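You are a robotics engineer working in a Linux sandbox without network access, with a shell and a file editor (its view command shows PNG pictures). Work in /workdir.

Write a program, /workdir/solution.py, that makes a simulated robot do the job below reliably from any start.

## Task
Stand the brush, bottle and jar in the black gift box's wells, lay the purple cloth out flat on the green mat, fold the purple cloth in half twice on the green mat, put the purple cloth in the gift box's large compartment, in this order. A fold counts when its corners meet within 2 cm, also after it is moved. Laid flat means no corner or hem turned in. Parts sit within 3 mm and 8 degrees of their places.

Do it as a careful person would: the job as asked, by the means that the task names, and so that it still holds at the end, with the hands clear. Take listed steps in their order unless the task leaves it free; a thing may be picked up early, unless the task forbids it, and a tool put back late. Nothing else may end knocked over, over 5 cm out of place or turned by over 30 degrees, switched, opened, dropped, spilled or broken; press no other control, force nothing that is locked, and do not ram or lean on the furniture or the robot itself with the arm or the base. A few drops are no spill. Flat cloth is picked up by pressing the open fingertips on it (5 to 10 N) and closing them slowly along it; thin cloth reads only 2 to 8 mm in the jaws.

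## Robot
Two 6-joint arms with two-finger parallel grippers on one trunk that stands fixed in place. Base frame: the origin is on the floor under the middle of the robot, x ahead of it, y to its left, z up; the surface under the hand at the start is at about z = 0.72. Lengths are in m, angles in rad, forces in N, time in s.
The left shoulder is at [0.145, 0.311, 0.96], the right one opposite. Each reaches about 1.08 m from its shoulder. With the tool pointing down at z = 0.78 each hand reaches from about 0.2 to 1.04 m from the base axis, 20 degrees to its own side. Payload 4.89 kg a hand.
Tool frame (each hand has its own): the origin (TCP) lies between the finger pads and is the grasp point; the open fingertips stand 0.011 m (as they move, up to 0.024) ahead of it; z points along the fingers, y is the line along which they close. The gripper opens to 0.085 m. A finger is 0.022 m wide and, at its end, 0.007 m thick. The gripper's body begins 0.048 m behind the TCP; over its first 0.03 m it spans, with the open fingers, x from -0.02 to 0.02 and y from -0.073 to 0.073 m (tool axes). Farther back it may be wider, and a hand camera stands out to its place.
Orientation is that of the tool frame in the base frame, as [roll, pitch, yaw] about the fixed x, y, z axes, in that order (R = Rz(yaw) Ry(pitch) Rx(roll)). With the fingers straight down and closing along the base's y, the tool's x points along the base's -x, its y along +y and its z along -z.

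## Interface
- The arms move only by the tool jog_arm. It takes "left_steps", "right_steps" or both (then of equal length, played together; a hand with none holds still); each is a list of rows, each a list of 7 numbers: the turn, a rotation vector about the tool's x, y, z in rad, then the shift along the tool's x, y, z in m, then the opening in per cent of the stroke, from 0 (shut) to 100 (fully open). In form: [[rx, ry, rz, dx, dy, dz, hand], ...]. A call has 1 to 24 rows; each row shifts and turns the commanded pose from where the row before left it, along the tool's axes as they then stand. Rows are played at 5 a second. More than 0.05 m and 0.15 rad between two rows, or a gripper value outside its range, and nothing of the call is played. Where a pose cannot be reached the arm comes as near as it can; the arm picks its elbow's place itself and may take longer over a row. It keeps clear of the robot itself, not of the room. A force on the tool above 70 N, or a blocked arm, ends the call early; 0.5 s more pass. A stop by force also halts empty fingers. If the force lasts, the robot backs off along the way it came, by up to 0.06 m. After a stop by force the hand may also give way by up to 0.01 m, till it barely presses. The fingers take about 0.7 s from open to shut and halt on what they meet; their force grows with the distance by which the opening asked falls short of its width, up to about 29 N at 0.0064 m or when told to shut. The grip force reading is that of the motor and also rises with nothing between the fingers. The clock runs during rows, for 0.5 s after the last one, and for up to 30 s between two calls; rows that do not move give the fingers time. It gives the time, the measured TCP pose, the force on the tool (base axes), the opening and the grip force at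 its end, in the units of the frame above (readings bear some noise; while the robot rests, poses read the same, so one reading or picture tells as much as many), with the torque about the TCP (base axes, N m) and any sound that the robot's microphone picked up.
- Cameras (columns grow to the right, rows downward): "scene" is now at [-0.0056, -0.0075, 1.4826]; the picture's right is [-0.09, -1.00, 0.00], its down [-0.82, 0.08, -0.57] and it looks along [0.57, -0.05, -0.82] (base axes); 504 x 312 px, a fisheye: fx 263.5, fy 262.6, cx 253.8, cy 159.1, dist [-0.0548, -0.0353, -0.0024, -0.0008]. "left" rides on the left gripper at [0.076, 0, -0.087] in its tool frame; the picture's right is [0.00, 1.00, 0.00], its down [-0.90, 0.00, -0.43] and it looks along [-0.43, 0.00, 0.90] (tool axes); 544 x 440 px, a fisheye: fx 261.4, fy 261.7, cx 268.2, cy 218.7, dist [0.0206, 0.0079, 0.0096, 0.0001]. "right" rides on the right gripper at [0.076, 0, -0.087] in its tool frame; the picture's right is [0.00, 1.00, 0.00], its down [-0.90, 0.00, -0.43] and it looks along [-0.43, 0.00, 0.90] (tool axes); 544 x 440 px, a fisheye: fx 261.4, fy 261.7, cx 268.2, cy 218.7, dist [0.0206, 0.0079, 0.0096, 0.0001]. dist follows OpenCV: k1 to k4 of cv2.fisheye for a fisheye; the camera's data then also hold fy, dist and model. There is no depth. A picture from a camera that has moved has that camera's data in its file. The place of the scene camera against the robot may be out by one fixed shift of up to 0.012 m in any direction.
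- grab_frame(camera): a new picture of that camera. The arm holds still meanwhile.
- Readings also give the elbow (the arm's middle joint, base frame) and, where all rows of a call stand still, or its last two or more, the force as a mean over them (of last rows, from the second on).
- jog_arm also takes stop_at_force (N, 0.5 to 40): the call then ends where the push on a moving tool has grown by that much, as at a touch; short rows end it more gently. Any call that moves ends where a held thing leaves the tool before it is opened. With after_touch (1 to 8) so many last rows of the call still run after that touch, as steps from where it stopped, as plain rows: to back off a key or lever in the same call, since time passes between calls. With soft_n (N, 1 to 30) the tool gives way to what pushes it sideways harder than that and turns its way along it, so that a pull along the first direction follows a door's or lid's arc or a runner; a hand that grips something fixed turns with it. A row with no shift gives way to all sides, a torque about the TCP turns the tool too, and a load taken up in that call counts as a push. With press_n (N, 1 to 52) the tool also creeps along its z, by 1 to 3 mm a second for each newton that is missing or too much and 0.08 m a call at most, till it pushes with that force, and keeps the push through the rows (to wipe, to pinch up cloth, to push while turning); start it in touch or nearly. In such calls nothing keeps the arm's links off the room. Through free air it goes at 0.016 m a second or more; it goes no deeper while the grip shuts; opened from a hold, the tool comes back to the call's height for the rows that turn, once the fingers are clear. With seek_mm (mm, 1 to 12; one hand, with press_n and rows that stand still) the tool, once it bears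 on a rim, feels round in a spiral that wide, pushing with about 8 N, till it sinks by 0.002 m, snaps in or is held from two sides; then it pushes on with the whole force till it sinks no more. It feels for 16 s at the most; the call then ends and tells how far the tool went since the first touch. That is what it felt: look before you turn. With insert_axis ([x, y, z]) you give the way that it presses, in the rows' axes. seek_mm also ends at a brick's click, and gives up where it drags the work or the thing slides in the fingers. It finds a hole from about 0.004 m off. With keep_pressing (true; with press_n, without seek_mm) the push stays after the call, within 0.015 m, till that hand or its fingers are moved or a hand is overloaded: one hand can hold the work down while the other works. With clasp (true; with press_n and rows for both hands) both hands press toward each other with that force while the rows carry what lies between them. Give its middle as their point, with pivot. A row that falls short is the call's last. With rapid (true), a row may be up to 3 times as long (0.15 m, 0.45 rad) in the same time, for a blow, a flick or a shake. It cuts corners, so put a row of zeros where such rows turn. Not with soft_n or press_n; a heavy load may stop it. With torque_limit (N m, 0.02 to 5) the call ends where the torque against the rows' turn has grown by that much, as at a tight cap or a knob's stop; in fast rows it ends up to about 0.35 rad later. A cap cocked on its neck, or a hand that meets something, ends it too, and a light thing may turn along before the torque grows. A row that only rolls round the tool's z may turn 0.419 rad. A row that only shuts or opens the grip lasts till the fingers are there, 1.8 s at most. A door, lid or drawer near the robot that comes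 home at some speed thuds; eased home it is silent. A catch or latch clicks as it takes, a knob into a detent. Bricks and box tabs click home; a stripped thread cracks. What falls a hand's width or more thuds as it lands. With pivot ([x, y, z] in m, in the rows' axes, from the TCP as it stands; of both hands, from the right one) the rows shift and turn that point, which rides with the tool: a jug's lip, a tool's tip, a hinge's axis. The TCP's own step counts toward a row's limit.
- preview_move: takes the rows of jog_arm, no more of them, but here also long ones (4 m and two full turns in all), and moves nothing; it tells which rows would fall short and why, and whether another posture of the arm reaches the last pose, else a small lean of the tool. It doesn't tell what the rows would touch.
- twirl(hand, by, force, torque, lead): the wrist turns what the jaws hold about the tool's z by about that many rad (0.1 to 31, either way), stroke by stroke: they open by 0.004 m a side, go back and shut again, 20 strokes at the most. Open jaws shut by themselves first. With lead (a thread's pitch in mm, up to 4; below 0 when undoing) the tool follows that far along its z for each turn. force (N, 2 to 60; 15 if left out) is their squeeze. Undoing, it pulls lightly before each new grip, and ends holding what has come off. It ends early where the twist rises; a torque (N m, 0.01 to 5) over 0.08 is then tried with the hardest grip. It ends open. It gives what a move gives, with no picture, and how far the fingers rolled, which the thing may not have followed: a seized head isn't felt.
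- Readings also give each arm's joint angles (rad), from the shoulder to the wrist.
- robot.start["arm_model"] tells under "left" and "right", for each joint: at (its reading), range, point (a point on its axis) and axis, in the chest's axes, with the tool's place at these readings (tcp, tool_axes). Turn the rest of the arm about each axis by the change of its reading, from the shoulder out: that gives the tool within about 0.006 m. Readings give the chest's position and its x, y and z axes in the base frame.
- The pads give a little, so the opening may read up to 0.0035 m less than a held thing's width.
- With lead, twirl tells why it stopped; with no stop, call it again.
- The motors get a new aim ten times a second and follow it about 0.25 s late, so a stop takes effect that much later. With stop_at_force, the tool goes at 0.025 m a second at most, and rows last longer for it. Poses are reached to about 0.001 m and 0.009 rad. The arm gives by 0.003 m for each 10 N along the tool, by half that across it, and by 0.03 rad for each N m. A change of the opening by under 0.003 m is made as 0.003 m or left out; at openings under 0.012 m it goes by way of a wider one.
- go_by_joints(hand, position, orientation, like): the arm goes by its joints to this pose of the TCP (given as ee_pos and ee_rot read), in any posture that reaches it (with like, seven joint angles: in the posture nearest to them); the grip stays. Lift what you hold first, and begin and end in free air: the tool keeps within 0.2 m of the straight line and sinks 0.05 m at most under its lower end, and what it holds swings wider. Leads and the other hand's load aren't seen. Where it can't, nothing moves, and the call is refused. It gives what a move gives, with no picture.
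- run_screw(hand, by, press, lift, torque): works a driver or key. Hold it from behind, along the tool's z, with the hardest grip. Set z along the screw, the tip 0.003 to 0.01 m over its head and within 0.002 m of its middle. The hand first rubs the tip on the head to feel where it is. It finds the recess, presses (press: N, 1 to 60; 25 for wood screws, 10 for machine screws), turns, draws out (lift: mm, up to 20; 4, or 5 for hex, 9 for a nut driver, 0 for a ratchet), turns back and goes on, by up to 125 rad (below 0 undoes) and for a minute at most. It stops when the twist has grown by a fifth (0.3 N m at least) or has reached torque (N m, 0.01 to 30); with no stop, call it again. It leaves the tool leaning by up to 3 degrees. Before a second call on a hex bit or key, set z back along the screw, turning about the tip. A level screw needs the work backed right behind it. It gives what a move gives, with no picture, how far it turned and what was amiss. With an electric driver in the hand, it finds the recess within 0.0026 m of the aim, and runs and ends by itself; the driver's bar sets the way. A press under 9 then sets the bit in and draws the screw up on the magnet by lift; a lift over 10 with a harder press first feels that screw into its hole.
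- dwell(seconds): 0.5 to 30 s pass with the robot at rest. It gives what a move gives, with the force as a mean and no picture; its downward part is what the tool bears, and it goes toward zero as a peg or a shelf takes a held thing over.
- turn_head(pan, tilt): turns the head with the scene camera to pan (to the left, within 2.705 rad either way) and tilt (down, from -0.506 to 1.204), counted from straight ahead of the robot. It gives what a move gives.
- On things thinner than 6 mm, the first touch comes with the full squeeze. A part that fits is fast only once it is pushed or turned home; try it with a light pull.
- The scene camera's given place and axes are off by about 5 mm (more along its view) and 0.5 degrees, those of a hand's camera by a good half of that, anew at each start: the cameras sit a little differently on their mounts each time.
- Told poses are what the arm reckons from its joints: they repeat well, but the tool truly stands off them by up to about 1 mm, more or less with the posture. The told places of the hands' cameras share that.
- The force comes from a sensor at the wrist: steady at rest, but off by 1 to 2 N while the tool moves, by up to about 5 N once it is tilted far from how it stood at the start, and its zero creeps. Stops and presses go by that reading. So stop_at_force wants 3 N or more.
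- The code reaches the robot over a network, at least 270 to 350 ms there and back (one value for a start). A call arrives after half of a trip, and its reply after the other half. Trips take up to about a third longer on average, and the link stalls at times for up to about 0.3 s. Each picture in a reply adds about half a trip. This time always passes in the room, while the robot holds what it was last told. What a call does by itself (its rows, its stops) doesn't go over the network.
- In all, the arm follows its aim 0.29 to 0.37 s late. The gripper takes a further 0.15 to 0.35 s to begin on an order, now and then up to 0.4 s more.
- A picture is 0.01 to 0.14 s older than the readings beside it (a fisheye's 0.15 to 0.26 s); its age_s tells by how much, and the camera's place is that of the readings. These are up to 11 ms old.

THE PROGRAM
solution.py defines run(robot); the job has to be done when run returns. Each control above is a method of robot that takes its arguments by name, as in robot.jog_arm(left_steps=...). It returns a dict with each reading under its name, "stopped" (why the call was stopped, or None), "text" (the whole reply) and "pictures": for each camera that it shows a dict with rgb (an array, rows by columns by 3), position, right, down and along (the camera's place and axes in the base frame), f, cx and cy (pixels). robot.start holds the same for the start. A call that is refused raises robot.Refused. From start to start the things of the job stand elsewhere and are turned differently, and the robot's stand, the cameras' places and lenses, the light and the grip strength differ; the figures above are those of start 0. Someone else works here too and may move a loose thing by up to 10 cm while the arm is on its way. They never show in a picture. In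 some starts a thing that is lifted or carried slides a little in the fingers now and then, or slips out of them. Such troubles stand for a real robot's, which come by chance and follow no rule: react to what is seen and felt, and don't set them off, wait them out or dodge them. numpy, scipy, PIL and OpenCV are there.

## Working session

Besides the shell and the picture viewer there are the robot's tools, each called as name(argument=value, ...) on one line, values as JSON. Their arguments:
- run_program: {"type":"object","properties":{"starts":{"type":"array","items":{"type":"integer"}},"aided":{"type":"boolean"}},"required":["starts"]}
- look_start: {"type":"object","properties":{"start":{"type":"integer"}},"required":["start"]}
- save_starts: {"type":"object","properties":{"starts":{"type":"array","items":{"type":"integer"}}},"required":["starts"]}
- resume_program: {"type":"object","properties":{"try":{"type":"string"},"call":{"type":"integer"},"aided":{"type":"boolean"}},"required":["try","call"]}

Start 0 reads:
t: 0.0
left_ee_pos: [0.4317, 0.5388, 1.1009]
left_ee_rot: [3.141, 0.0, -3.141]
left_force: [0.0, 0.0, 0.0]
left_moment: [0.0, 0.0, 0.0]
left_opening: 0.0853
left_grasp_force: 0.0
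left_joint angles: [-0.66, -0.298, 0.0, 1.929, 1.63, 1.571, -0.661]
left_elbow: [-0.034, 0.3381, 1.3661]
right_ee_pos: [0.6734, -0.4343, 1.0276]
right_ee_rot: [-3.14, 0.0, 3.141]
right_force: [0.0, 0.0, 0.0]
right_moment: [0.0, 0.0, 0.0]
right_opening: 0.0853
right_grasp_force: 0.0
right_joint angles: [-0.243, 0.284, 0.0, 1.539, 1.826, 1.573, -0.244]
right_elbow: [0.1769, -0.442, 1.3679]
chest position: [-0.0002, 0.0, 0.9601]
chest axes: [[1.0, 0.0, 0.0], [0.0, 1.0, 0.0], [0.0, 0.0, 1.0]]
head pan, tilt: [-0.093, 0.963]
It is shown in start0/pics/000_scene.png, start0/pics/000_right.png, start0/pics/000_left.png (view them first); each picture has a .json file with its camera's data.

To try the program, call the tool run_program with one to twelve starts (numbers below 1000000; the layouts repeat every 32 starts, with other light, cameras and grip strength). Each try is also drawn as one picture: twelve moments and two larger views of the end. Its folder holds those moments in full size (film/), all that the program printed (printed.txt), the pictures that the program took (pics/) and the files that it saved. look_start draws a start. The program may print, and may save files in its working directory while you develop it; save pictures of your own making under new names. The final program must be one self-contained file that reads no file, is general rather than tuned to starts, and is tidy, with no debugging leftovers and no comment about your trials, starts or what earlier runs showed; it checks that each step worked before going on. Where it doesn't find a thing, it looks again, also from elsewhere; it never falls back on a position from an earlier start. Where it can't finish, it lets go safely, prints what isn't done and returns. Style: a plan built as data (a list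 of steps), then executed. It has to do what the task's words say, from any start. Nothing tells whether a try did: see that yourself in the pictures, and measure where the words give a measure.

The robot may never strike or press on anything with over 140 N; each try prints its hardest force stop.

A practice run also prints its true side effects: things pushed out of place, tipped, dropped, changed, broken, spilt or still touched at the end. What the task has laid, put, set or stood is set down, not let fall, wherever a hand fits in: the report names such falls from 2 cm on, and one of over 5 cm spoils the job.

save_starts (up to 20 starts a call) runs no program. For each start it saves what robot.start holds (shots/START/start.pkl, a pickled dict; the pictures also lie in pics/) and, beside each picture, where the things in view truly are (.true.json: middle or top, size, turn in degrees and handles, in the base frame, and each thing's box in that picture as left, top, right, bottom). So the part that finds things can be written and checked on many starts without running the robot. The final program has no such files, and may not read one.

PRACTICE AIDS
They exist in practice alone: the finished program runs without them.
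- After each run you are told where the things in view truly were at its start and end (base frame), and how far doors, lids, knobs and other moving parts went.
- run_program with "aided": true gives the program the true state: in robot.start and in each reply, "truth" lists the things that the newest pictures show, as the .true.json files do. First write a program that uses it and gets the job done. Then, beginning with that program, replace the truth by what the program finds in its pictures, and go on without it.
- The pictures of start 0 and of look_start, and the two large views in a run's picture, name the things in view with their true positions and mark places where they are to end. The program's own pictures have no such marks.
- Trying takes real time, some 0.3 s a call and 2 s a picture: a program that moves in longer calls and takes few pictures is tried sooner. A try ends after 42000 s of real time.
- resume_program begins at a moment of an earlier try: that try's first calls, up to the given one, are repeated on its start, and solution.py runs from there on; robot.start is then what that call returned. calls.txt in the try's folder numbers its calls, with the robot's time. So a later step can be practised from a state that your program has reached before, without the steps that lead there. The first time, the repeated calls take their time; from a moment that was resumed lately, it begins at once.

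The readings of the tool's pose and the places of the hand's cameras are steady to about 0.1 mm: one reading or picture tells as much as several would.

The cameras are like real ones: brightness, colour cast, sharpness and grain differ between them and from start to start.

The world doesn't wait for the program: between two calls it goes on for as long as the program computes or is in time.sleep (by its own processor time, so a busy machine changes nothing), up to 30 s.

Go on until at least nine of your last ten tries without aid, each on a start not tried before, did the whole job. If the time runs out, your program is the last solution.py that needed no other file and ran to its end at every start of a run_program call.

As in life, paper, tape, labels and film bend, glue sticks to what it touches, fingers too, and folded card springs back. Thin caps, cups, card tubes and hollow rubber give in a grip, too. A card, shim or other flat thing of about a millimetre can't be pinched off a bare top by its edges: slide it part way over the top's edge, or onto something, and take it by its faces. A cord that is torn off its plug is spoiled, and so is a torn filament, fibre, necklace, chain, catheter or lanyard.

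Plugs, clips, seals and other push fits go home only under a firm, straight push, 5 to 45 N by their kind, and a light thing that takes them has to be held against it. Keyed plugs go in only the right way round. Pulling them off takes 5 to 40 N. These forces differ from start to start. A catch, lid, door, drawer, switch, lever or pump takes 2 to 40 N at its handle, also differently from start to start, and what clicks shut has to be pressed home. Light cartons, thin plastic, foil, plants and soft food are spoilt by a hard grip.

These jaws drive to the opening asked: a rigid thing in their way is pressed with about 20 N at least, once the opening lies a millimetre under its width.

```bash
cd /workdir; ls -laR . | head -50; cat start0/pics/*.json; nproc; free -g; python3 -c "import cv2, scipy, numpy; print(cv2.__version__, scipy.__version__, numpy.__version__)"; pip list 2>/dev/null | head -60
```

```text
.:
total 16
drwxr-xr-x  4 agent agent 4096 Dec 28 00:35 .
drwxr-xr-x 22 root  root  4096 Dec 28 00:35 ..
drwxr-xr-x  2 agent agent 4096 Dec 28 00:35 pics
drwxr-xr-x  3 agent agent 4096 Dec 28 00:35 start0

./pics:
total 8
drwxr-xr-x 2 agent agent 4096 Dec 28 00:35 .
drwxr-xr-x 4 agent agent 4096 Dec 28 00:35 ..

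./start0:
total 12
drwxr-xr-x 3 agent agent 4096 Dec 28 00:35 .
drwxr-xr-x 4 agent agent 4096 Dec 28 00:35 ..
drwxr-xr-x 2 agent agent 4096 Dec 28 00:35 pics

./start0/pics:
total 944
drwxr-xr-x 2 agent agent   4096 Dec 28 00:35 .
drwxr-xr-x 3 agent agent   4096 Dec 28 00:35 ..
-rw-r--r-- 1 agent agent    269 Jan  1  1970 000_left.json
-rw-r--r-- 1 agent agent 387160 Jan  1  1970 000_left.png
-rw-r--r-- 1 agent agent    271 Jan  1  1970 000_right.json
-rw-r--r-- 1 agent agent 295206 Jan  1  1970 000_right.png
-rw-r--r-- 1 agent agent    280 Jan  1  1970 000_scene.json
-rw-r--r-- 1 agent agent 255156 Jan  1  1970 000_scene.png
{"position": [0.3565, 0.539, 1.1885], "right": [0.0003, 1.0, -0.0001], "down": [0.902, -0.0002, 0.4317], "along": [0.4317, -0.0002, -0.902], "f": 261.4, "cx": 268.2, "cy": 218.7, "fy": 261.7, "dist": [0.0206, 0.0079, 0.0096, 0.0001], "model": "fisheye", "age_s": 0.168}{"position": [0.5973, -0.4342, 1.1131], "right": [-0.0012, 1.0, -0.0009], "down": [0.902, 0.0015, 0.4319], "along": [0.4319, -0.0002, -0.902], "f": 261.4, "cx": 268.2, "cy": 218.7, "fy": 261.7, "dist": [0.0206, 0.0079, 0.0096, 0.0001], "model": "fisheye", "age_s": 0.193}{"position": [-0.0056, -0.0075, 1.4826], "right": [-0.0932, -0.9956, 0.0], "down": [-0.8177, 0.0765, -0.5706], "along": [0.5681, -0.0532, -0.8212], "f": 263.5, "cx": 253.8, "cy": 159.1, "fy": 262.6, "dist": [-0.0548, -0.0353, -0.0024, -0.0008], "model": "fisheye", "age_s": 0.209}2
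               total        used        free      shared  buff/cache   available
Mem:               3           0           3           0           0           3
Swap:              0           0           0
4.12.0 1.16.1 2.3.5
```

View /workdir/start0/pics/000_scene.png

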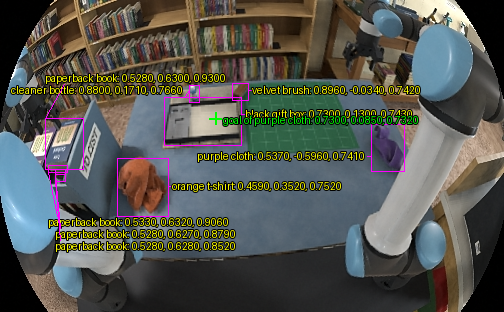

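View /workdir/start0/pics/000_right.png

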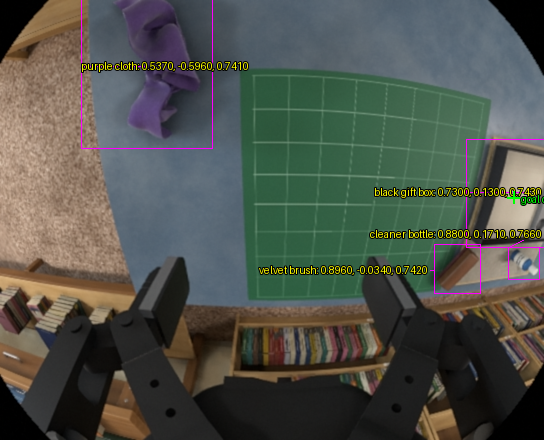

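View /workdir/start0/pics/000_left.png

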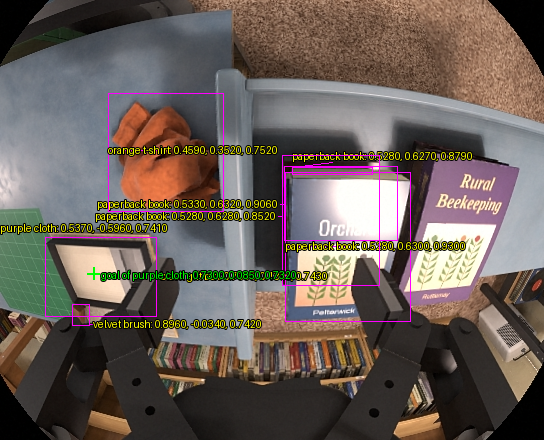

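save_starts(starts=[0,1,2,3,4,5,6,7,8,9,10,11,12,13,14,15])

```text
shots/0: start.pkl, pics/000_scene.true.json, pics/000_right.true.json, pics/000_left.true.json
shots/1: start.pkl, pics/000_scene.true.json, pics/000_right.true.json, pics/000_left.true.json
shots/2: start.pkl, pics/000_scene.true.json, pics/000_right.true.json, pics/000_left.true.json
shots/3: start.pkl, pics/000_scene.true.json, pics/000_right.true.json, pics/000_left.true.json
shots/4: start.pkl, pics/000_scene.true.json, pics/000_right.true.json, pics/000_left.true.json
shots/5: start.pkl, pics/000_scene.true.json, pics/000_right.true.json, pics/000_left.true.json
shots/6: start.pkl, pics/000_scene.true.json, pics/000_right.true.json, pics/000_left.true.json
shots/7: start.pkl, pics/000_scene.true.json, pics/000_right.true.json, pics/000_left.true.json
shots/8: start.pkl, pics/000_scene.true.json, pics/000_right.true.json, pics/000_left.true.json
shots/9: start.pkl, pics/000_scene.true.json, pics/000_right.true.json, pics/000_left.true.json
shots/10: start.pkl, pics/000_scene.true.json, pics/000_right.true.json, pics/000_left.true.json
shots/11: start.pkl, pics/000_scene.true.json, pics/000_right.true.json, pics/000_left.true.json
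shots/12: start.pkl, pics/000_scene.true.json, pics/000_right.true.json, pics/000_left.true.json
shots/13: start.pkl, pics/000_scene.true.json, pics/000_right.true.json, pics/000_left.true.json
shots/14: start.pkl, pics/000_scene.true.json, pics/000_right.true.json, pics/000_left.true.json
shots/15: start.pkl, pics/000_scene.true.json, pics/000_right.true.json, pics/000_left.true.json
```

```bash
cd /workdir; ls -R shots | head -40
```

```text
shots:
0
1
10
11
12
13
14
15
2
3
4
5
6
7
8
9

shots/0:
pics
start.pkl

shots/0/pics:
000_left.json
000_left.png
000_left.true.json
000_right.json
000_right.png
000_right.true.json
000_scene.json
000_scene.png
000_scene.true.json

shots/1:
pics
start.pkl

shots/1/pics:
000_left.json
000_left.png
```

save_starts(starts=[16,17,18,19,20,21,22,23,24,25,26,27,28,29,30,31])

```text
shots/16: start.pkl, pics/000_scene.true.json, pics/000_right.true.json, pics/000_left.true.json
shots/17: start.pkl, pics/000_scene.true.json, pics/000_right.true.json, pics/000_left.true.json
shots/18: start.pkl, pics/000_scene.true.json, pics/000_right.true.json, pics/000_left.true.json
shots/19: start.pkl, pics/000_scene.true.json, pics/000_right.true.json, pics/000_left.true.json
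shots/20: start.pkl, pics/000_scene.true.json, pics/000_right.true.json, pics/000_left.true.json
shots/21: start.pkl, pics/000_scene.true.json, pics/000_right.true.json, pics/000_left.true.json
shots/22: start.pkl, pics/000_scene.true.json, pics/000_right.true.json, pics/000_left.true.json
shots/23: start.pkl, pics/000_scene.true.json, pics/000_right.true.json, pics/000_left.true.json
shots/24: start.pkl, pics/000_scene.true.json, pics/000_right.true.json, pics/000_left.true.json
shots/25: start.pkl, pics/000_scene.true.json, pics/000_right.true.json, pics/000_left.true.json
shots/26: start.pkl, pics/000_scene.true.json, pics/000_right.true.json, pics/000_left.true.json
shots/27: start.pkl, pics/000_scene.true.json, pics/000_right.true.json, pics/000_left.true.json
shots/28: start.pkl, pics/000_scene.true.json, pics/000_right.true.json, pics/000_left.true.json
shots/29: start.pkl, pics/000_scene.true.json, pics/000_right.true.json, pics/000_left.true.json
shots/30: start.pkl, pics/000_scene.true.json, pics/000_right.true.json, pics/000_left.true.json
shots/31: start.pkl, pics/000_scene.true.json, pics/000_right.true.json, pics/000_left.true.json
```

```bash
cd /workdir; cat shots/0/pics/000_scene.true.json; echo; cat shots/0/pics/000_right.true.json; echo; python3 -c "
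import pickle
s=pickle.load(open('shots/0/start.pkl','rb'))
for k,v in s.items():
    if k=='pictures':
        for c,p in v.items(): print(c,{a:(b if a!='rgb' else b.shape) for a,b in p.items()})
    else: print(k,repr(v)[:3000])
"
```

```text
{"time_s": 0.0, "things": [{"name": "black gift box", "centre": [0.73, 0.13, 0.743], "size": [0.29, 0.2, 0.03], "yaw": 90.0, "tilt": 0, "foot_top_z": [0.728, 0.758], "box": [164, 97, 241, 145]}, {"name": "velvet brush", "centre": [0.896, -0.034, 0.742], "size": [0.034, 0.1, 0.03], "yaw": 61.0, "tilt": 10, "foot_top_z": [0.72, 0.763], "box": [232, 83, 248, 100]}, {"name": "cleaner bottle", "centre": [0.88, 0.171, 0.766], "size": [0.032, 0.032, 0.076], "yaw": -15.0, "tilt": 0, "foot_top_z": [0.728, 0.804], "box": [189, 85, 199, 102]}, {"name": "purple cloth", "centre": [0.537, -0.596, 0.741], "corners": [[0.581, -0.542, 0.73], [0.448, -0.575, 0.739], [0.419, -0.675, 0.73], [0.626, -0.63, 0.748]], "top_z": 0.797, "own_corners": [[0.641, -0.587, 0.721], [0.548, -0.605, 0.721], [0.419, -0.675, 0.73], [0.581, -0.542, 0.73]], "lies_open": 0.18, "box": [371, 124, 404, 171]}, {"name": "green mat", "top": [0.76, -0.26, 0.72], "size": [0.44, 0.42], "yaw": 90.0}, {"name": "gift box's large compartment", "top": [0.73, 0.085, 0.732], "size": [0.19, 0.19], "yaw": 90.0}, {"name": "paperback book", "centre": [0.528, 0.63, 0.93], "size": [0.13, 0.198, 0.024], "yaw": 90.0, "tilt": 0, "foot_top_z": [0.918, 0.942], "box": [45, 118, 83, 169]}, {"name": "paperback book", "centre": [0.533, 0.632, 0.906], "size": [0.13, 0.198, 0.024], "yaw": 94.0, "tilt": 0, "foot_top_z": [0.894, 0.918], "box": [48, 165, 67, 172]}, {"name": "paperback book", "centre": [0.528, 0.627, 0.879], "size": [0.11, 0.178, 0.03], "yaw": 91.0, "tilt": 0, "foot_top_z": [0.864, 0.894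], "box": [55, 169, 65, 174]}, {"name": "paperback book", "centre": [0.528, 0.628, 0.852], "size": [0.13, 0.198, 0.024], "yaw": 91.0, "tilt": 0, "foot_top_z": [0.84, 0.864], "box": [55, 172, 65, 181]}, {"name": "orange t-shirt", "centre": [0.459, 0.352, 0.752], "corners": [[0.51, 0.453, 0.724], [0.342, 0.305, 0.728], [0.415, 0.253, 0.722], [0.559, 0.423, 0.723]], "top_z": 0.831, "own_corners": [[0.455, 0.431, 0.721], [0.463, 0.359, 0.721], [0.361, 0.303, 0.721], [0.536, 0.407, 0.721]], "lies_open": 0.2, "neck": [0.437, 0.268, 0.725], "box": [117, 158, 168, 216]}]}
{"time_s": 0.0, "things": [{"name": "black gift box", "centre": [0.73, 0.13, 0.743], "size": [0.29, 0.2, 0.03], "yaw": 90.0, "tilt": 0, "foot_top_z": [0.728, 0.758], "box": [466, 139, 582, 247]}, {"name": "velvet brush", "centre": [0.896, -0.034, 0.742], "size": [0.034, 0.1, 0.03], "yaw": 61.0, "tilt": 10, "foot_top_z": [0.72, 0.763], "box": [434, 244, 480, 293]}, {"name": "cleaner bottle", "centre": [0.88, 0.171, 0.766], "size": [0.032, 0.032, 0.076], "yaw": -15.0, "tilt": 0, "foot_top_z": [0.728, 0.804], "box": [508, 247, 539, 279]}, {"name": "purple cloth", "centre": [0.537, -0.596, 0.741], "corners": [[0.581, -0.542, 0.73], [0.448, -0.575, 0.739], [0.419, -0.675, 0.73], [0.626, -0.63, 0.748]], "top_z": 0.797, "own_corners": [[0.641, -0.587, 0.721], [0.548, -0.605, 0.721], [0.419, -0.675, 0.73], [0.581, -0.542, 0.73]], "lies_open": 0.18, "box": [81, -17, 212, 148]}, {"name": "green mat", "top": [0.76, -0.26, 0.72], "size": [0.44, 0.42], "yaw": 90.0}, {"name": "gift box's large compartment", "top": [0.73, 0.085, 0.732], "size": [0.19, 0.19], "yaw": 90.0}, {"name": "paperback book", "centre": [0.528, 0.63, 0.93], "size": [0.13, 0.198, 0.024], "yaw": 90.0, "tilt": 0, "foot_top_z": [0.918, 0.942]}, {"name": "paperback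 book", "centre": [0.533, 0.632, 0.906], "size": [0.13, 0.198, 0.024], "yaw": 94.0, "tilt": 0, "foot_top_z": [0.894, 0.918]}, {"name": "paperback book", "centre": [0.528, 0.627, 0.879], "size": [0.11, 0.178, 0.03], "yaw": 91.0, "tilt": 0, "foot_top_z": [0.864, 0.894]}, {"name": "paperback book", "centre": [0.528, 0.628, 0.852], "size": [0.13, 0.198, 0.024], "yaw": 91.0, "tilt": 0, "foot_top_z": [0.84, 0.864]}, {"name": "orange t-shirt", "centre": [0.459, 0.352, 0.752], "corners": [[0.51, 0.453, 0.724], [0.342, 0.305, 0.728], [0.415, 0.253, 0.722], [0.559, 0.423, 0.723]], "top_z": 0.831, "own_corners": [[0.455, 0.431, 0.721], [0.463, 0.359, 0.721], [0.361, 0.303, 0.721], [0.536, 0.407, 0.721]], "lies_open": 0.2, "neck": [0.437, 0.268, 0.725]}]}
stopped None
text 't: 0.0\nleft_ee_pos: [0.4317, 0.5388, 1.1009]\nleft_ee_rot: [3.141, 0.0, -3.141]\nleft_force: [0.0, 0.0, 0.0]\nleft_moment: [0.0, 0.0, 0.0]\nleft_opening: 0.0853\nleft_grasp_force: 0.0\nleft_joint angles: [-0.66, -0.298, 0.0, 1.929, 1.63, 1.571, -0.661]\nleft_elbow: [-0.034, 0.3381, 1.3661]\nright_ee_pos: [0.6734, -0.4343, 1.0276]\nright_ee_rot: [-3.14, 0.0, 3.141]\nright_force: [0.0, 0.0, 0.0]\nright_moment: [0.0, 0.0, 0.0]\nright_opening: 0.0853\nright_grasp_force: 0.0\nright_joint angles: [-0.243, 0.284, 0.0, 1.539, 1.826, 1.573, -0.244]\nright_elbow: [0.1769, -0.442, 1.3679]\nchest position: [-0.0002, 0.0, 0.9601]\nchest axes: [[1.0, 0.0, 0.0], [0.0, 1.0, 0.0], [0.0, 0.0, 1.0]]\nhead pan, tilt: [-0.093, 0.963]'
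t 0.0
left_ee_pos [0.4317, 0.5388, 1.1009]
left_ee_rot [3.141, 0.0, -3.141]
left_force [0.0, 0.0, 0.0]
left_moment [0.0, 0.0, 0.0]
left_opening 0.0853
left_grasp_force 0.0
left_joint angles [-0.66, -0.298, 0.0, 1.929, 1.63, 1.571, -0.661]
left_elbow [-0.034, 0.3381, 1.3661]
right_ee_pos [0.6734, -0.4343, 1.0276]
right_ee_rot [-3.14, 0.0, 3.141]
right_force [0.0, 0.0, 0.0]
right_moment [0.0, 0.0, 0.0]
right_opening 0.0853
right_grasp_force 0.0
right_joint angles [-0.243, 0.284, 0.0, 1.539, 1.826, 1.573, -0.244]
right_elbow [0.1769, -0.442, 1.3679]
chest position [-0.0002, 0.0, 0.9601]
chest axes [[1.0, 0.0, 0.0], [0.0, 1.0, 0.0], [0.0, 0.0, 1.0]]
head pan, tilt [-0.093, 0.963]
scene {'position': array([-0.0056, -0.0075,  1.4826]), 'right': array([-0.0932, -0.9956,  0.    ]), 'down': array([-0.8177,  0.0765, -0.5706]), 'along': array([ 0.5681, -0.0532, -0.8212]), 'f': 263.5, 'cx': 253.8, 'cy': 159.1, 'fy': 262.6, 'dist': array([-0.0548, -0.0353, -0.0024, -0.0008]), 'model': 'fisheye', 'age_s': 0.209, 'rgb': (312, 504, 3)}
right {'position': array([ 0.5973, -0.4342,  1.1131]), 'right': array([-1.2e-03,  1.0e+00, -9.0e-04]), 'down': array([0.902 , 0.0015, 0.4319]), 'along': array([ 4.319e-01, -2.000e-04, -9.020e-01]), 'f': 261.4, 'cx': 268.2, 'cy': 218.7, 'fy': 261.7, 'dist': array([0.0206, 0.0079, 0.0096, 0.0001]), 'model': 'fisheye', 'age_s': 0.193, 'rgb': (440, 544, 3)}
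left {'position': array([0.3565, 0.539 , 1.1885]), 'right': array([ 3.e-04,  1.e+00, -1.e-04]), 'down': array([ 9.020e-01, -2.000e-04,  4.317e-01]), 'along': array([ 4.317e-01, -2.000e-04, -9.020e-01]), 'f': 261.4, 'cx': 268.2, 'cy': 218.7, 'fy': 261.7, 'dist': array([0.0206, 0.0079, 0.0096, 0.0001]), 'model': 'fisheye', 'age_s': 0.168, 'rgb': (440, 544, 3)}
arm_model {'left': {'at': [-0.66043, -0.29793, 0.0, 1.92859, 1.63066, 1.57045, -0.66078], 'range': [[-2.96706, 2.96706], [-1.65806, 1.95477], [0.0, 0.0], [0.03491, 2.86234], [-1.15192, 4.76475], [-2.96706, 2.96706], [-3.05433, 3.05433]], 'point': [[0.06, 0.42, 0.0], [0.1447, 0.311, 0.0], [0.1447, 0.311, 0.0], [-0.0342, 0.3379, 0.4063], [0.2748, 0.578, 0.3828], [0.3527, 0.4777, 0.3828], [0.4317, 0.539, 0.2828]], 'axis': [[0.0, 0.0, -1.0], [-0.6134, 0.7898, 0.0], [0.0, 0.0, 0.0], [-0.6134, 0.7898, 0.0], [0.6134, -0.7898, 0.0], [0.7898, 0.6134, 0.0], [-0.0002, 0.0003, 1.0]], 'slides': [False, False, False, False, False, False, False], 'tcp': [0.4317, 0.5389, 0.1408], 'tool_axes': [[-1.0, 0.0004, -0.0002], [0.0004, 1.0, -0.0003], [0.0002, -0.0003, -1.0]]}, 'right': {'at': [-0.24312, 0.28449, 0.0, 1.5399, 1.82527, 1.57167, -0.244], 'range': [[-2.96706, 2.96706], [-1.65806, 1.95477], [0.0, 0.0], [0.03491, 2.86234], [-1.15192, 4.76475], [-2.96706, 2.96706], [-3.05433, 3.05433]], 'point': [[0.06, -0.42, 0.0], [0.0932, -0.2861, 0.0], [0.0932, -0.2861, 0.0], [0.1775, -0.4419, 0.4079], [0.5458, -0.5333, 0.3095], [0.5764, -0.41, 0.3095], [0.6735, -0.4342, 0.2096]], 'axis': [[0.0, 0.0, 1.0], [0.2408, 0.9706, 0.0], [0.0, 0.0, 0.0], [0.2408, 0.9706, 0.0], [-0.2408, -0.9706, 0.0], [-0.9706, 0.2408, -0.0008], [0.0005, -0.0011, -1.0]], 'slides': [False, False, False, False, False, False, False], 'tcp': [0.6735, -0.4344, 0.0675], 'tool_axes':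 [[-1.0, -0.0008, -0.0005], [-0.0008, 1.0, -0.0011], [0.0005, -0.0011, -1.0]]}}
```

```bash
cd /workdir; cat > /tmp/summ.py <<'E'
import json,pickle,glob
for i in range(32):
    s=pickle.load(open(f'shots/{i}/start.pkl','rb'))
    seen={}
    for c in ['scene','right','left']:
        for t in json.load(open(f'shots/{i}/pics/000_{c}.true.json'))['things']:
            seen.setdefault(t['name'],t)
    print('==',i,'L',s['left_ee_pos'],'R',s['right_ee_pos'],s['head pan, tilt'], 'chest',s['chest position'])
    for n,t in seen.items():
        if 'book' in n: continue
        print('   ',n,t.get('centre',t.get('top')),t.get('size'),t.get('yaw'),t.get('tilt'),t.get('foot_top_z'),t.get('lies_open'), t.get('top_z'))
E
python3 /tmp/summ.py | head -130
```

```text
== 0 L [0.4317, 0.5388, 1.1009] R [0.6734, -0.4343, 1.0276] [-0.093, 0.963] chest [-0.0002, 0.0, 0.9601]
    black gift box [0.73, 0.13, 0.743] [0.29, 0.2, 0.03] 90.0 0 [0.728, 0.758] None None
    velvet brush [0.896, -0.034, 0.742] [0.034, 0.1, 0.03] 61.0 10 [0.72, 0.763] None None
    cleaner bottle [0.88, 0.171, 0.766] [0.032, 0.032, 0.076] -15.0 0 [0.728, 0.804] None None
    purple cloth [0.537, -0.596, 0.741] None None None None 0.18 0.797
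    green mat [0.76, -0.26, 0.72] [0.44, 0.42] 90.0 None None None None
    gift box's large compartment [0.73, 0.085, 0.732] [0.19, 0.19] 90.0 None None None None
    orange t-shirt [0.459, 0.352, 0.752] None None None None 0.2 0.831
== 1 L [0.4386, 0.514, 1.0397] R [0.5588, -0.4198, 1.044] [-0.38, 0.955] chest [-0.0001, -0.0001, 0.9599]
    black gift box [0.748, 0.044, 0.743] [0.29, 0.2, 0.03] -89.0 0 [0.728, 0.758] None None
    velvet brush [0.906, 0.008, 0.743] [0.034, 0.1, 0.03] 154.0 0 [0.728, 0.758] None None
    cleaner bottle [0.889, 0.136, 0.766] [0.032, 0.032, 0.076] 81.0 0 [0.728, 0.804] None None
    stylus gel jar [0.909, 0.203, 0.74] [0.028, 0.028, 0.024] -132.0 0 [0.728, 0.752] None None
    purple cloth [0.528, -0.641, 0.737] None None None None 0.24 0.792
    green mat [0.76, -0.31, 0.72] [0.44, 0.42] 90.0 None None None None
    gift box's large compartment [0.747, 0.089, 0.732] [0.19, 0.19] -89.0 None None None None
    orange t-shirt [0.459, 0.302, 0.752] None None None None 0.2 0.831
== 2 L [0.6356, 0.157, 1.0022] R [0.5612, -0.4817, 1.0655] [-0.471, 0.496] chest [0.0001, -0.0, 0.9598]
    black gift box [0.751, 0.199, 0.743] [0.29, 0.2, 0.03] -89.0 0 [0.728, 0.758] None None
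    velvet brush [0.921, -0.079, 0.743] [0.034, 0.1, 0.03] -91.0 0 [0.728, 0.758] None None
    cleaner bottle [0.915, 0.138, 0.766] [0.032, 0.032, 0.076] 170.0 0 [0.728, 0.804] None None
    stylus gel jar [0.907, 0.207, 0.74] [0.028, 0.028, 0.024] 146.0 0 [0.728, 0.752] None None
    purple cloth [0.583, -0.651, 0.74] None None None None 0.18 0.796
    green mat [0.81, -0.31, 0.72] [0.44, 0.42] 90.0 None None None None
    gift box's large compartment [0.751, 0.244, 0.732] [0.19, 0.19] -89.0 None None None None
    orange t-shirt [0.509, 0.302, 0.752] None None None None 0.2 0.831
    care set board [0.835, 0.074, 0.724] [0.31, 0.34, 0.008] 88.0 0 [0.72, 0.728] None None
== 3 L [0.5557, 0.0718, 1.0519] R [0.5767, -0.3804, 1.0203] [-0.578, 0.89] chest [-0.0, -0.0001, 0.9601]
    black gift box [0.723, 0.077, 0.743] [0.29, 0.2, 0.03] 97.0 0 [0.728, 0.758] None None
    velvet brush [0.894, 0.087, 0.743] [0.034, 0.1, 0.03] -68.0 0 [0.728, 0.758] None None
    cleaner bottle [0.876, -0.115, 0.736] [0.032, 0.032, 0.076] 7.0 90 [0.717, 0.754] None None
    stylus gel jar [0.877, 0.161, 0.74] [0.028, 0.028, 0.024] -37.0 0 [0.728, 0.752] None None
    purple cloth [0.559, -0.629, 0.741] None None None None 0.2 0.802
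    green mat [0.76, -0.31, 0.72] [0.44, 0.42] 90.0 None None None None
    gift box's large compartment [0.728, 0.032, 0.732] [0.19, 0.19] 97.0 None None None None
    orange t-shirt [0.459, 0.302, 0.752] None None None None 0.2 0.831
    care set board [0.777, 0.084, 0.724] [0.31, 0.34, 0.008] 97.0 0 [0.72, 0.728] None None
== 4 L [0.5425, 0.1404, 0.9974] R [0.5781, -0.4461, 1.0252] [0.038, 0.995] chest [-0.0, 0.0, 0.9602]
    black gift box [0.513, -0.368, 0.743] [0.29, 0.2, 0.03] -93.0 0 [0.728, 0.758] None None
    velvet brush [0.376, -0.25, 0.743] [0.034, 0.1, 0.03] -173.0 0 [0.728, 0.758] None None
    cleaner bottle [0.329, -0.432, 0.766] [0.032, 0.032, 0.076] 108.0 0 [0.728, 0.804] None None
    stylus gel jar [0.341, -0.353, 0.74] [0.028, 0.028, 0.024] 72.0 0 [0.728, 0.752] None None
    purple cloth [0.636, 0.308, 0.742] None None None None 0.21 0.79
    green mat [0.44, 0.01, 0.72] [0.44, 0.42] -90.0 None None None None
    gift box's large compartment [0.515, -0.323, 0.732] [0.19, 0.19] -93.0 None None None None
    care set board [0.458, -0.366, 0.724] [0.31, 0.34, 0.008] -93.0 0 [0.72, 0.728] None None
    orange t-shirt [0.741, -0.602, 0.752] None None None None 0.2 0.831
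== 5 L [0.5464, 0.1249, 1.0718] R [0.4816, -0.4196, 1.0296] [-0.41, 0.433] chest [-0.0, 0.0001, 0.9602]
    black gift box [0.716, 0.2, 0.743] [0.29, 0.2, 0.03] -4.0 0 [0.728, 0.758] None None
    velvet brush [0.897, 0.027, 0.743] [0.034, 0.1, 0.03] 179.0 0 [0.728, 0.758] None None
    cleaner bottle [0.891, -0.09, 0.758] [0.032, 0.032, 0.076] -97.0 0 [0.72, 0.796] None None
    stylus gel jar [0.808, 0.011, 0.74] [0.028, 0.028, 0.024] -163.0 0 [0.728, 0.752] None None
    purple cloth [0.555, -0.628, 0.739] None None None None 0.23 0.77
    green mat [0.76, -0.31, 0.72] [0.44, 0.42] 90.0 None None None None
    gift box's large compartment [0.671, 0.202, 0.732] [0.19, 0.19] -4.0 None None None None
    orange t-shirt [0.459, 0.302, 0.752] None None None None 0.2 0.831
    care set board [0.78, 0.104, 0.724] [0.31, 0.34, 0.008] 89.0 0 [0.72, 0.728] None None
== 6 L [0.5597, -0.0328, 1.0172] R [0.2574, -0.8967, 1.0527] [-0.232, 1.03] chest [0.0001, 0.0001, 0.9599]
    black gift box [0.563, -0.51, 0.743] [0.29, 0.2, 0.03] 175.0 0 [0.728, 0.758] None None
    velvet brush [0.354, -0.377, 0.743] [0.034, 0.1, 0.03] -169.0 0 [0.728, 0.758] None None
    cleaner bottle [0.32, -0.554, 0.766] [0.032, 0.032, 0.076] 84.0 0 [0.728, 0.804] None None
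    stylus gel jar [0.283, -0.6, 0.74] [0.028, 0.028, 0.024] -83.0 0 [0.728, 0.752] None None
    purple cloth [0.705, 0.205, 0.742] None None None None 0.2 0.777
    green mat [0.44, -0.09, 0.72] [0.44, 0.42] -90.0 None None None None
    gift box's large compartment [0.608, -0.515, 0.732] [0.19, 0.19] 175.0 None None None None
== 7 L [0.6462, 0.1971, 1.0155] R [0.5992, -0.4098, 1.0722] [-0.103, 0.951] chest [0.0, -0.0, 0.9601]
    black gift box [0.511, -0.369, 0.743] [0.29, 0.2, 0.03] -85.0 0 [0.728, 0.758] None None
    velvet brush [0.334, -0.25, 0.743] [0.034, 0.1, 0.03] 12.0 0 [0.728, 0.758] None None
    cleaner bottle [0.374, -0.367, 0.766] [0.032, 0.032, 0.076] 177.0 0 [0.728, 0.804] None None
    stylus gel jar [0.368, -0.494, 0.74] [0.028, 0.028, 0.024] -48.0 0 [0.728, 0.752] None None
    purple cloth [0.644, 0.309, 0.744] None None None None 0.18 0.806
    green mat [0.44, 0.01, 0.72] [0.44, 0.42] -90.0 None None None None
    gift box's large compartment [0.506, -0.324, 0.732] [0.19, 0.19] -85.0 None None None None
    care set board [0.456, -0.374, 0.724] [0.31, 0.34, 0.008] -85.0 0 [0.72, 0.728] None None
    orange t-shirt [0.741, -0.602, 0.752] None None None None 0.2 0.831
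== 8 L [0.412, 0.5714, 1.1294] R [0.5242, -0.3725, 1.0619] [-0.087, 0.712] chest [-0.0001, -0.0, 0.96]
    black gift box [0.733, 0.214, 0.743] [0.29, 0.2, 0.03] 86.0 0 [0.728, 0.758] None None
    velvet brush [0.896, 0.095, 0.743] [0.034, 0.1, 0.03] -147.0 0 [0.728, 0.758] None None
    cleaner bottle [0.894, 0.18, 0.766] [0.032, 0.032, 0.076] -3.0 0 [0.728, 0.804] None None
    stylus gel jar [0.899, 0.253, 0.74] [0.028, 0.028, 0.024] -101.0 0 [0.728, 0.752] None None
    purple cloth [0.455, -0.531, 0.737] None None None None 0.24 0.772
    green mat [0.76, -0.21, 0.72] [0.44, 0.42] 90.0 None None None None
    gift box's large compartment [0.73, 0.169, 0.732] [0.19, 0.19] 86.0 None None None None
    orange t-shirt [0.459, 0.402, 0.752] None None None None 0.2 0.831
== 9 L [0.553, 0.0923, 1.0464] R [0.64, -0.41, 0.9761] [-0.047, 0.897] chest [-0.0, 0.0, 0.9601]
    black gift box [0.562, -0.319, 0.743] [0.29, 0.2, 0.03] 156.0 0 [0.728, 0.758] None None
    velvet brush [0.337, -0.239, 0.743] [0.034, 0.1, 0.03] -16.0 0 [0.728, 0.758] None None
    cleaner bottle [0.335, -0.392, 0.766] [0.032, 0.032, 0.076] -95.0 0 [0.728, 0.804] None None
    stylus gel jar [0.329, -0.471, 0.74] [0.028, 0.028, 0.024] -95.0 0 [0.728, 0.752] None None
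    purple cloth [0.7, 0.307, 0.743] None None None None 0.18 0.799
    green mat [0.44, 0.01, 0.72] [0.44, 0.42] -90.0 None None None None
    gift box's large compartment [0.604, -0.337, 0.732] [0.19, 0.19] 156.0 None None None None
    orange t-shirt [0.741, -0.602, 0.752] None None None None 0.2 0.831
    care set board [0.456, -0.357, 0.724] [0.31, 0.34, 0.008] -95.0 0 [0.72, 0.728] None None
== 10 L [0.577, 0.1639, 1.0247] R [0.549, -0.3612, 1.0503] [-0.297, 0.843] chest [-0.0001, -0.0001, 0.9599]
    black gift box [0.69, 0.172, 0.743] [0.29, 0.2, 0.03] -87.0 0 [0.728, 0.758] None None
    velvet brush [0.903, 0.105, 0.743] [0.034, 0.1, 0.03] -180.0 0 [0.728, 0.758] None None
    cleaner bottle [0.899, -0.031, 0.736] [0.032, 0.032, 0.076] -2.0 90 [0.713, 0.758] None None
    stylus gel jar [0.859, 0.244, 0.74] [0.028, 0.028, 0.024] 88.0 0 [0.728, 0.752] None None
    purple cloth [0.564, -0.538, 0.742] None None None None 0.19 0.795
    green mat [0.76, -0.21, 0.72] [0.44, 0.42] 90.0 None None None None
    gift box's large compartment [0.688, 0.217, 0.732] [0.19, 0.19] -87.0 None None None None
    care set board [0.785, 0.18, 0.724] [0.31, 0.34, 0.008] 90.0 0 [0.72, 0.728] None None
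    orange t-shirt [0.459, 0.402, 0.752] None None None None 0.2 0.831
== 11 L [0.5445, 0.1326, 1.0609] R [0.48, -0.3527, 1.0437] [-0.185, 0.81] chest [0.0001, -0.0002, 0.96]
    black gift box [0.755, 0.155, 0.743] [0.29, 0.2, 0.03] -110.0 0 [0.728, 0.758] None None
    velvet brush [0.935, 0.031, 0.743] [0.034, 0.1, 0.03] 22.0 0 [0.728, 0.758] None None
    cleaner bottle [0.922, 0.14, 0.766] [0.032, 0.032, 0.076] 69.0 0 [0.728, 0.804] None None
    stylus gel jar [0.95, 0.212, 0.74] [0.028, 0.028, 0.024] 85.0 0 [0.728, 0.752] None None
    purple cloth [0.585, -0.658, 0.743] None None None None 0.21 0.79
    green mat [0.81, -0.31, 0.72] [0.44, 0.42] 90.0 None None None None
    gift box's large compartment [0.771, 0.197, 0.732] [0.19, 0.19] -110.0 None None None None
    orange t-shirt [0.509, 0.302, 0.752] None None None None 0.2 0.831
    care set board [0.822, 0.098, 0.724] [0.31, 0.34, 0.008] 85.0 0 [0.72, 0.728] None None
== 12 L [0.5429, 0.1401, 1.0083] R [0.568, -0.3553, 1.0422] [-0.152, 1.026] chest [-0.0001, 0.0, 0.9601]
    black gift box [0.503, -0.361, 0.743] [0.29, 0.2, 0.03] -81.0 0 [0.728, 0.758] None None
    velvet brush [0.355, -0.332, 0.743] [0.034, 0.1, 0.03] -159.0 0 [0.728, 0.758] None None
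    cleaner bottle [0.339, -0.432, 0.766] [0.032, 0.032, 0.076] -81.0 0 [0.728, 0.804] None None
    stylus gel jar [0.383, -0.473, 0.74] [0.028, 0.028, 0.024] -109.0 0 [0.728, 0.752] None None
    purple cloth [0.71, 0.35, 0.739] None None None None 0.26 0.771
    green mat [0.44, 0.01, 0.72] [0.44, 0.42] -90.0 None None None None
    gift box's large compartment [0.496, -0.317, 0.732] [0.19, 0.19] -81.0 None None None None
    care set board [0.448, -0.369, 0.724] [0.31, 0.34, 0.008] -81.0 0 [0.72, 0.728] None None
    orange t-shirt [0.741, -0.602, 0.752] None None None None 0.2 0.831
== 13 L [0.6542, 0.2216, 1.0613] R [0.659, -0.3457, 1.0677] [-0.063, 1.031] chest [0.0001, 0.0, 0.9601]
    black gift box [0.537, -0.314, 0.743] [0.29, 0.2, 0.03] 160.0 0 [0.728, 0.758] None None
    velvet brush [0.337, -0.295, 0.743] [0.034, 0.1, 0.03] -2.0 0 [0.728, 0.758] None None
    cleaner bottle [0.332, -0.415, 0.766] [0.032, 0.032, 0.076] -92.0 0 [0.728, 0.804] None None
    stylus gel jar [0.367, -0.489, 0.74] [0.028, 0.028, 0.024] -63.0 0 [0.728, 0.752] None None
    purple cloth [0.73, 0.31, 0.741] None None None None 0.19 0.779Traceback (most recent call last):
  File "/tmp/summ.py", line 11, in <module>
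    print('   ',n,t.get('centre',t.get('top')),t.get('size'),t.get('yaw'),t.get('tilt'),t.get('foot_top_z'),t.get('lies_open'), t.get('top_z'))
    ~~~~~^^^^^^^^^^^^^^^^^^^^^^^^^^^^^^^^^^^^^^^^^^^^^^^^^^^^^^^^^^^^^^^^^^^^^^^^^^^^^^^^^^^^^^^^^^^^^^^^^^^^^^^^^^^^^^^^^^^^^^^^^^^^^^^^^^^^^^
BrokenPipeError: [Errno 32] Broken pipe
```

```bash
cd /workdir; mkdir -p v; python3 -c "
from PIL import Image
for k in range(2):
    W=Image.new('RGB',(504*4,312*4))
    for i in range(16):
        W.paste(Image.open(f'shots/{i+16*k}/pics/000_scene.png'),((i%4)*504,(i//4)*312))
    W.save(f'v/scenes{k}.png')
"
```

```text
(no output)
```

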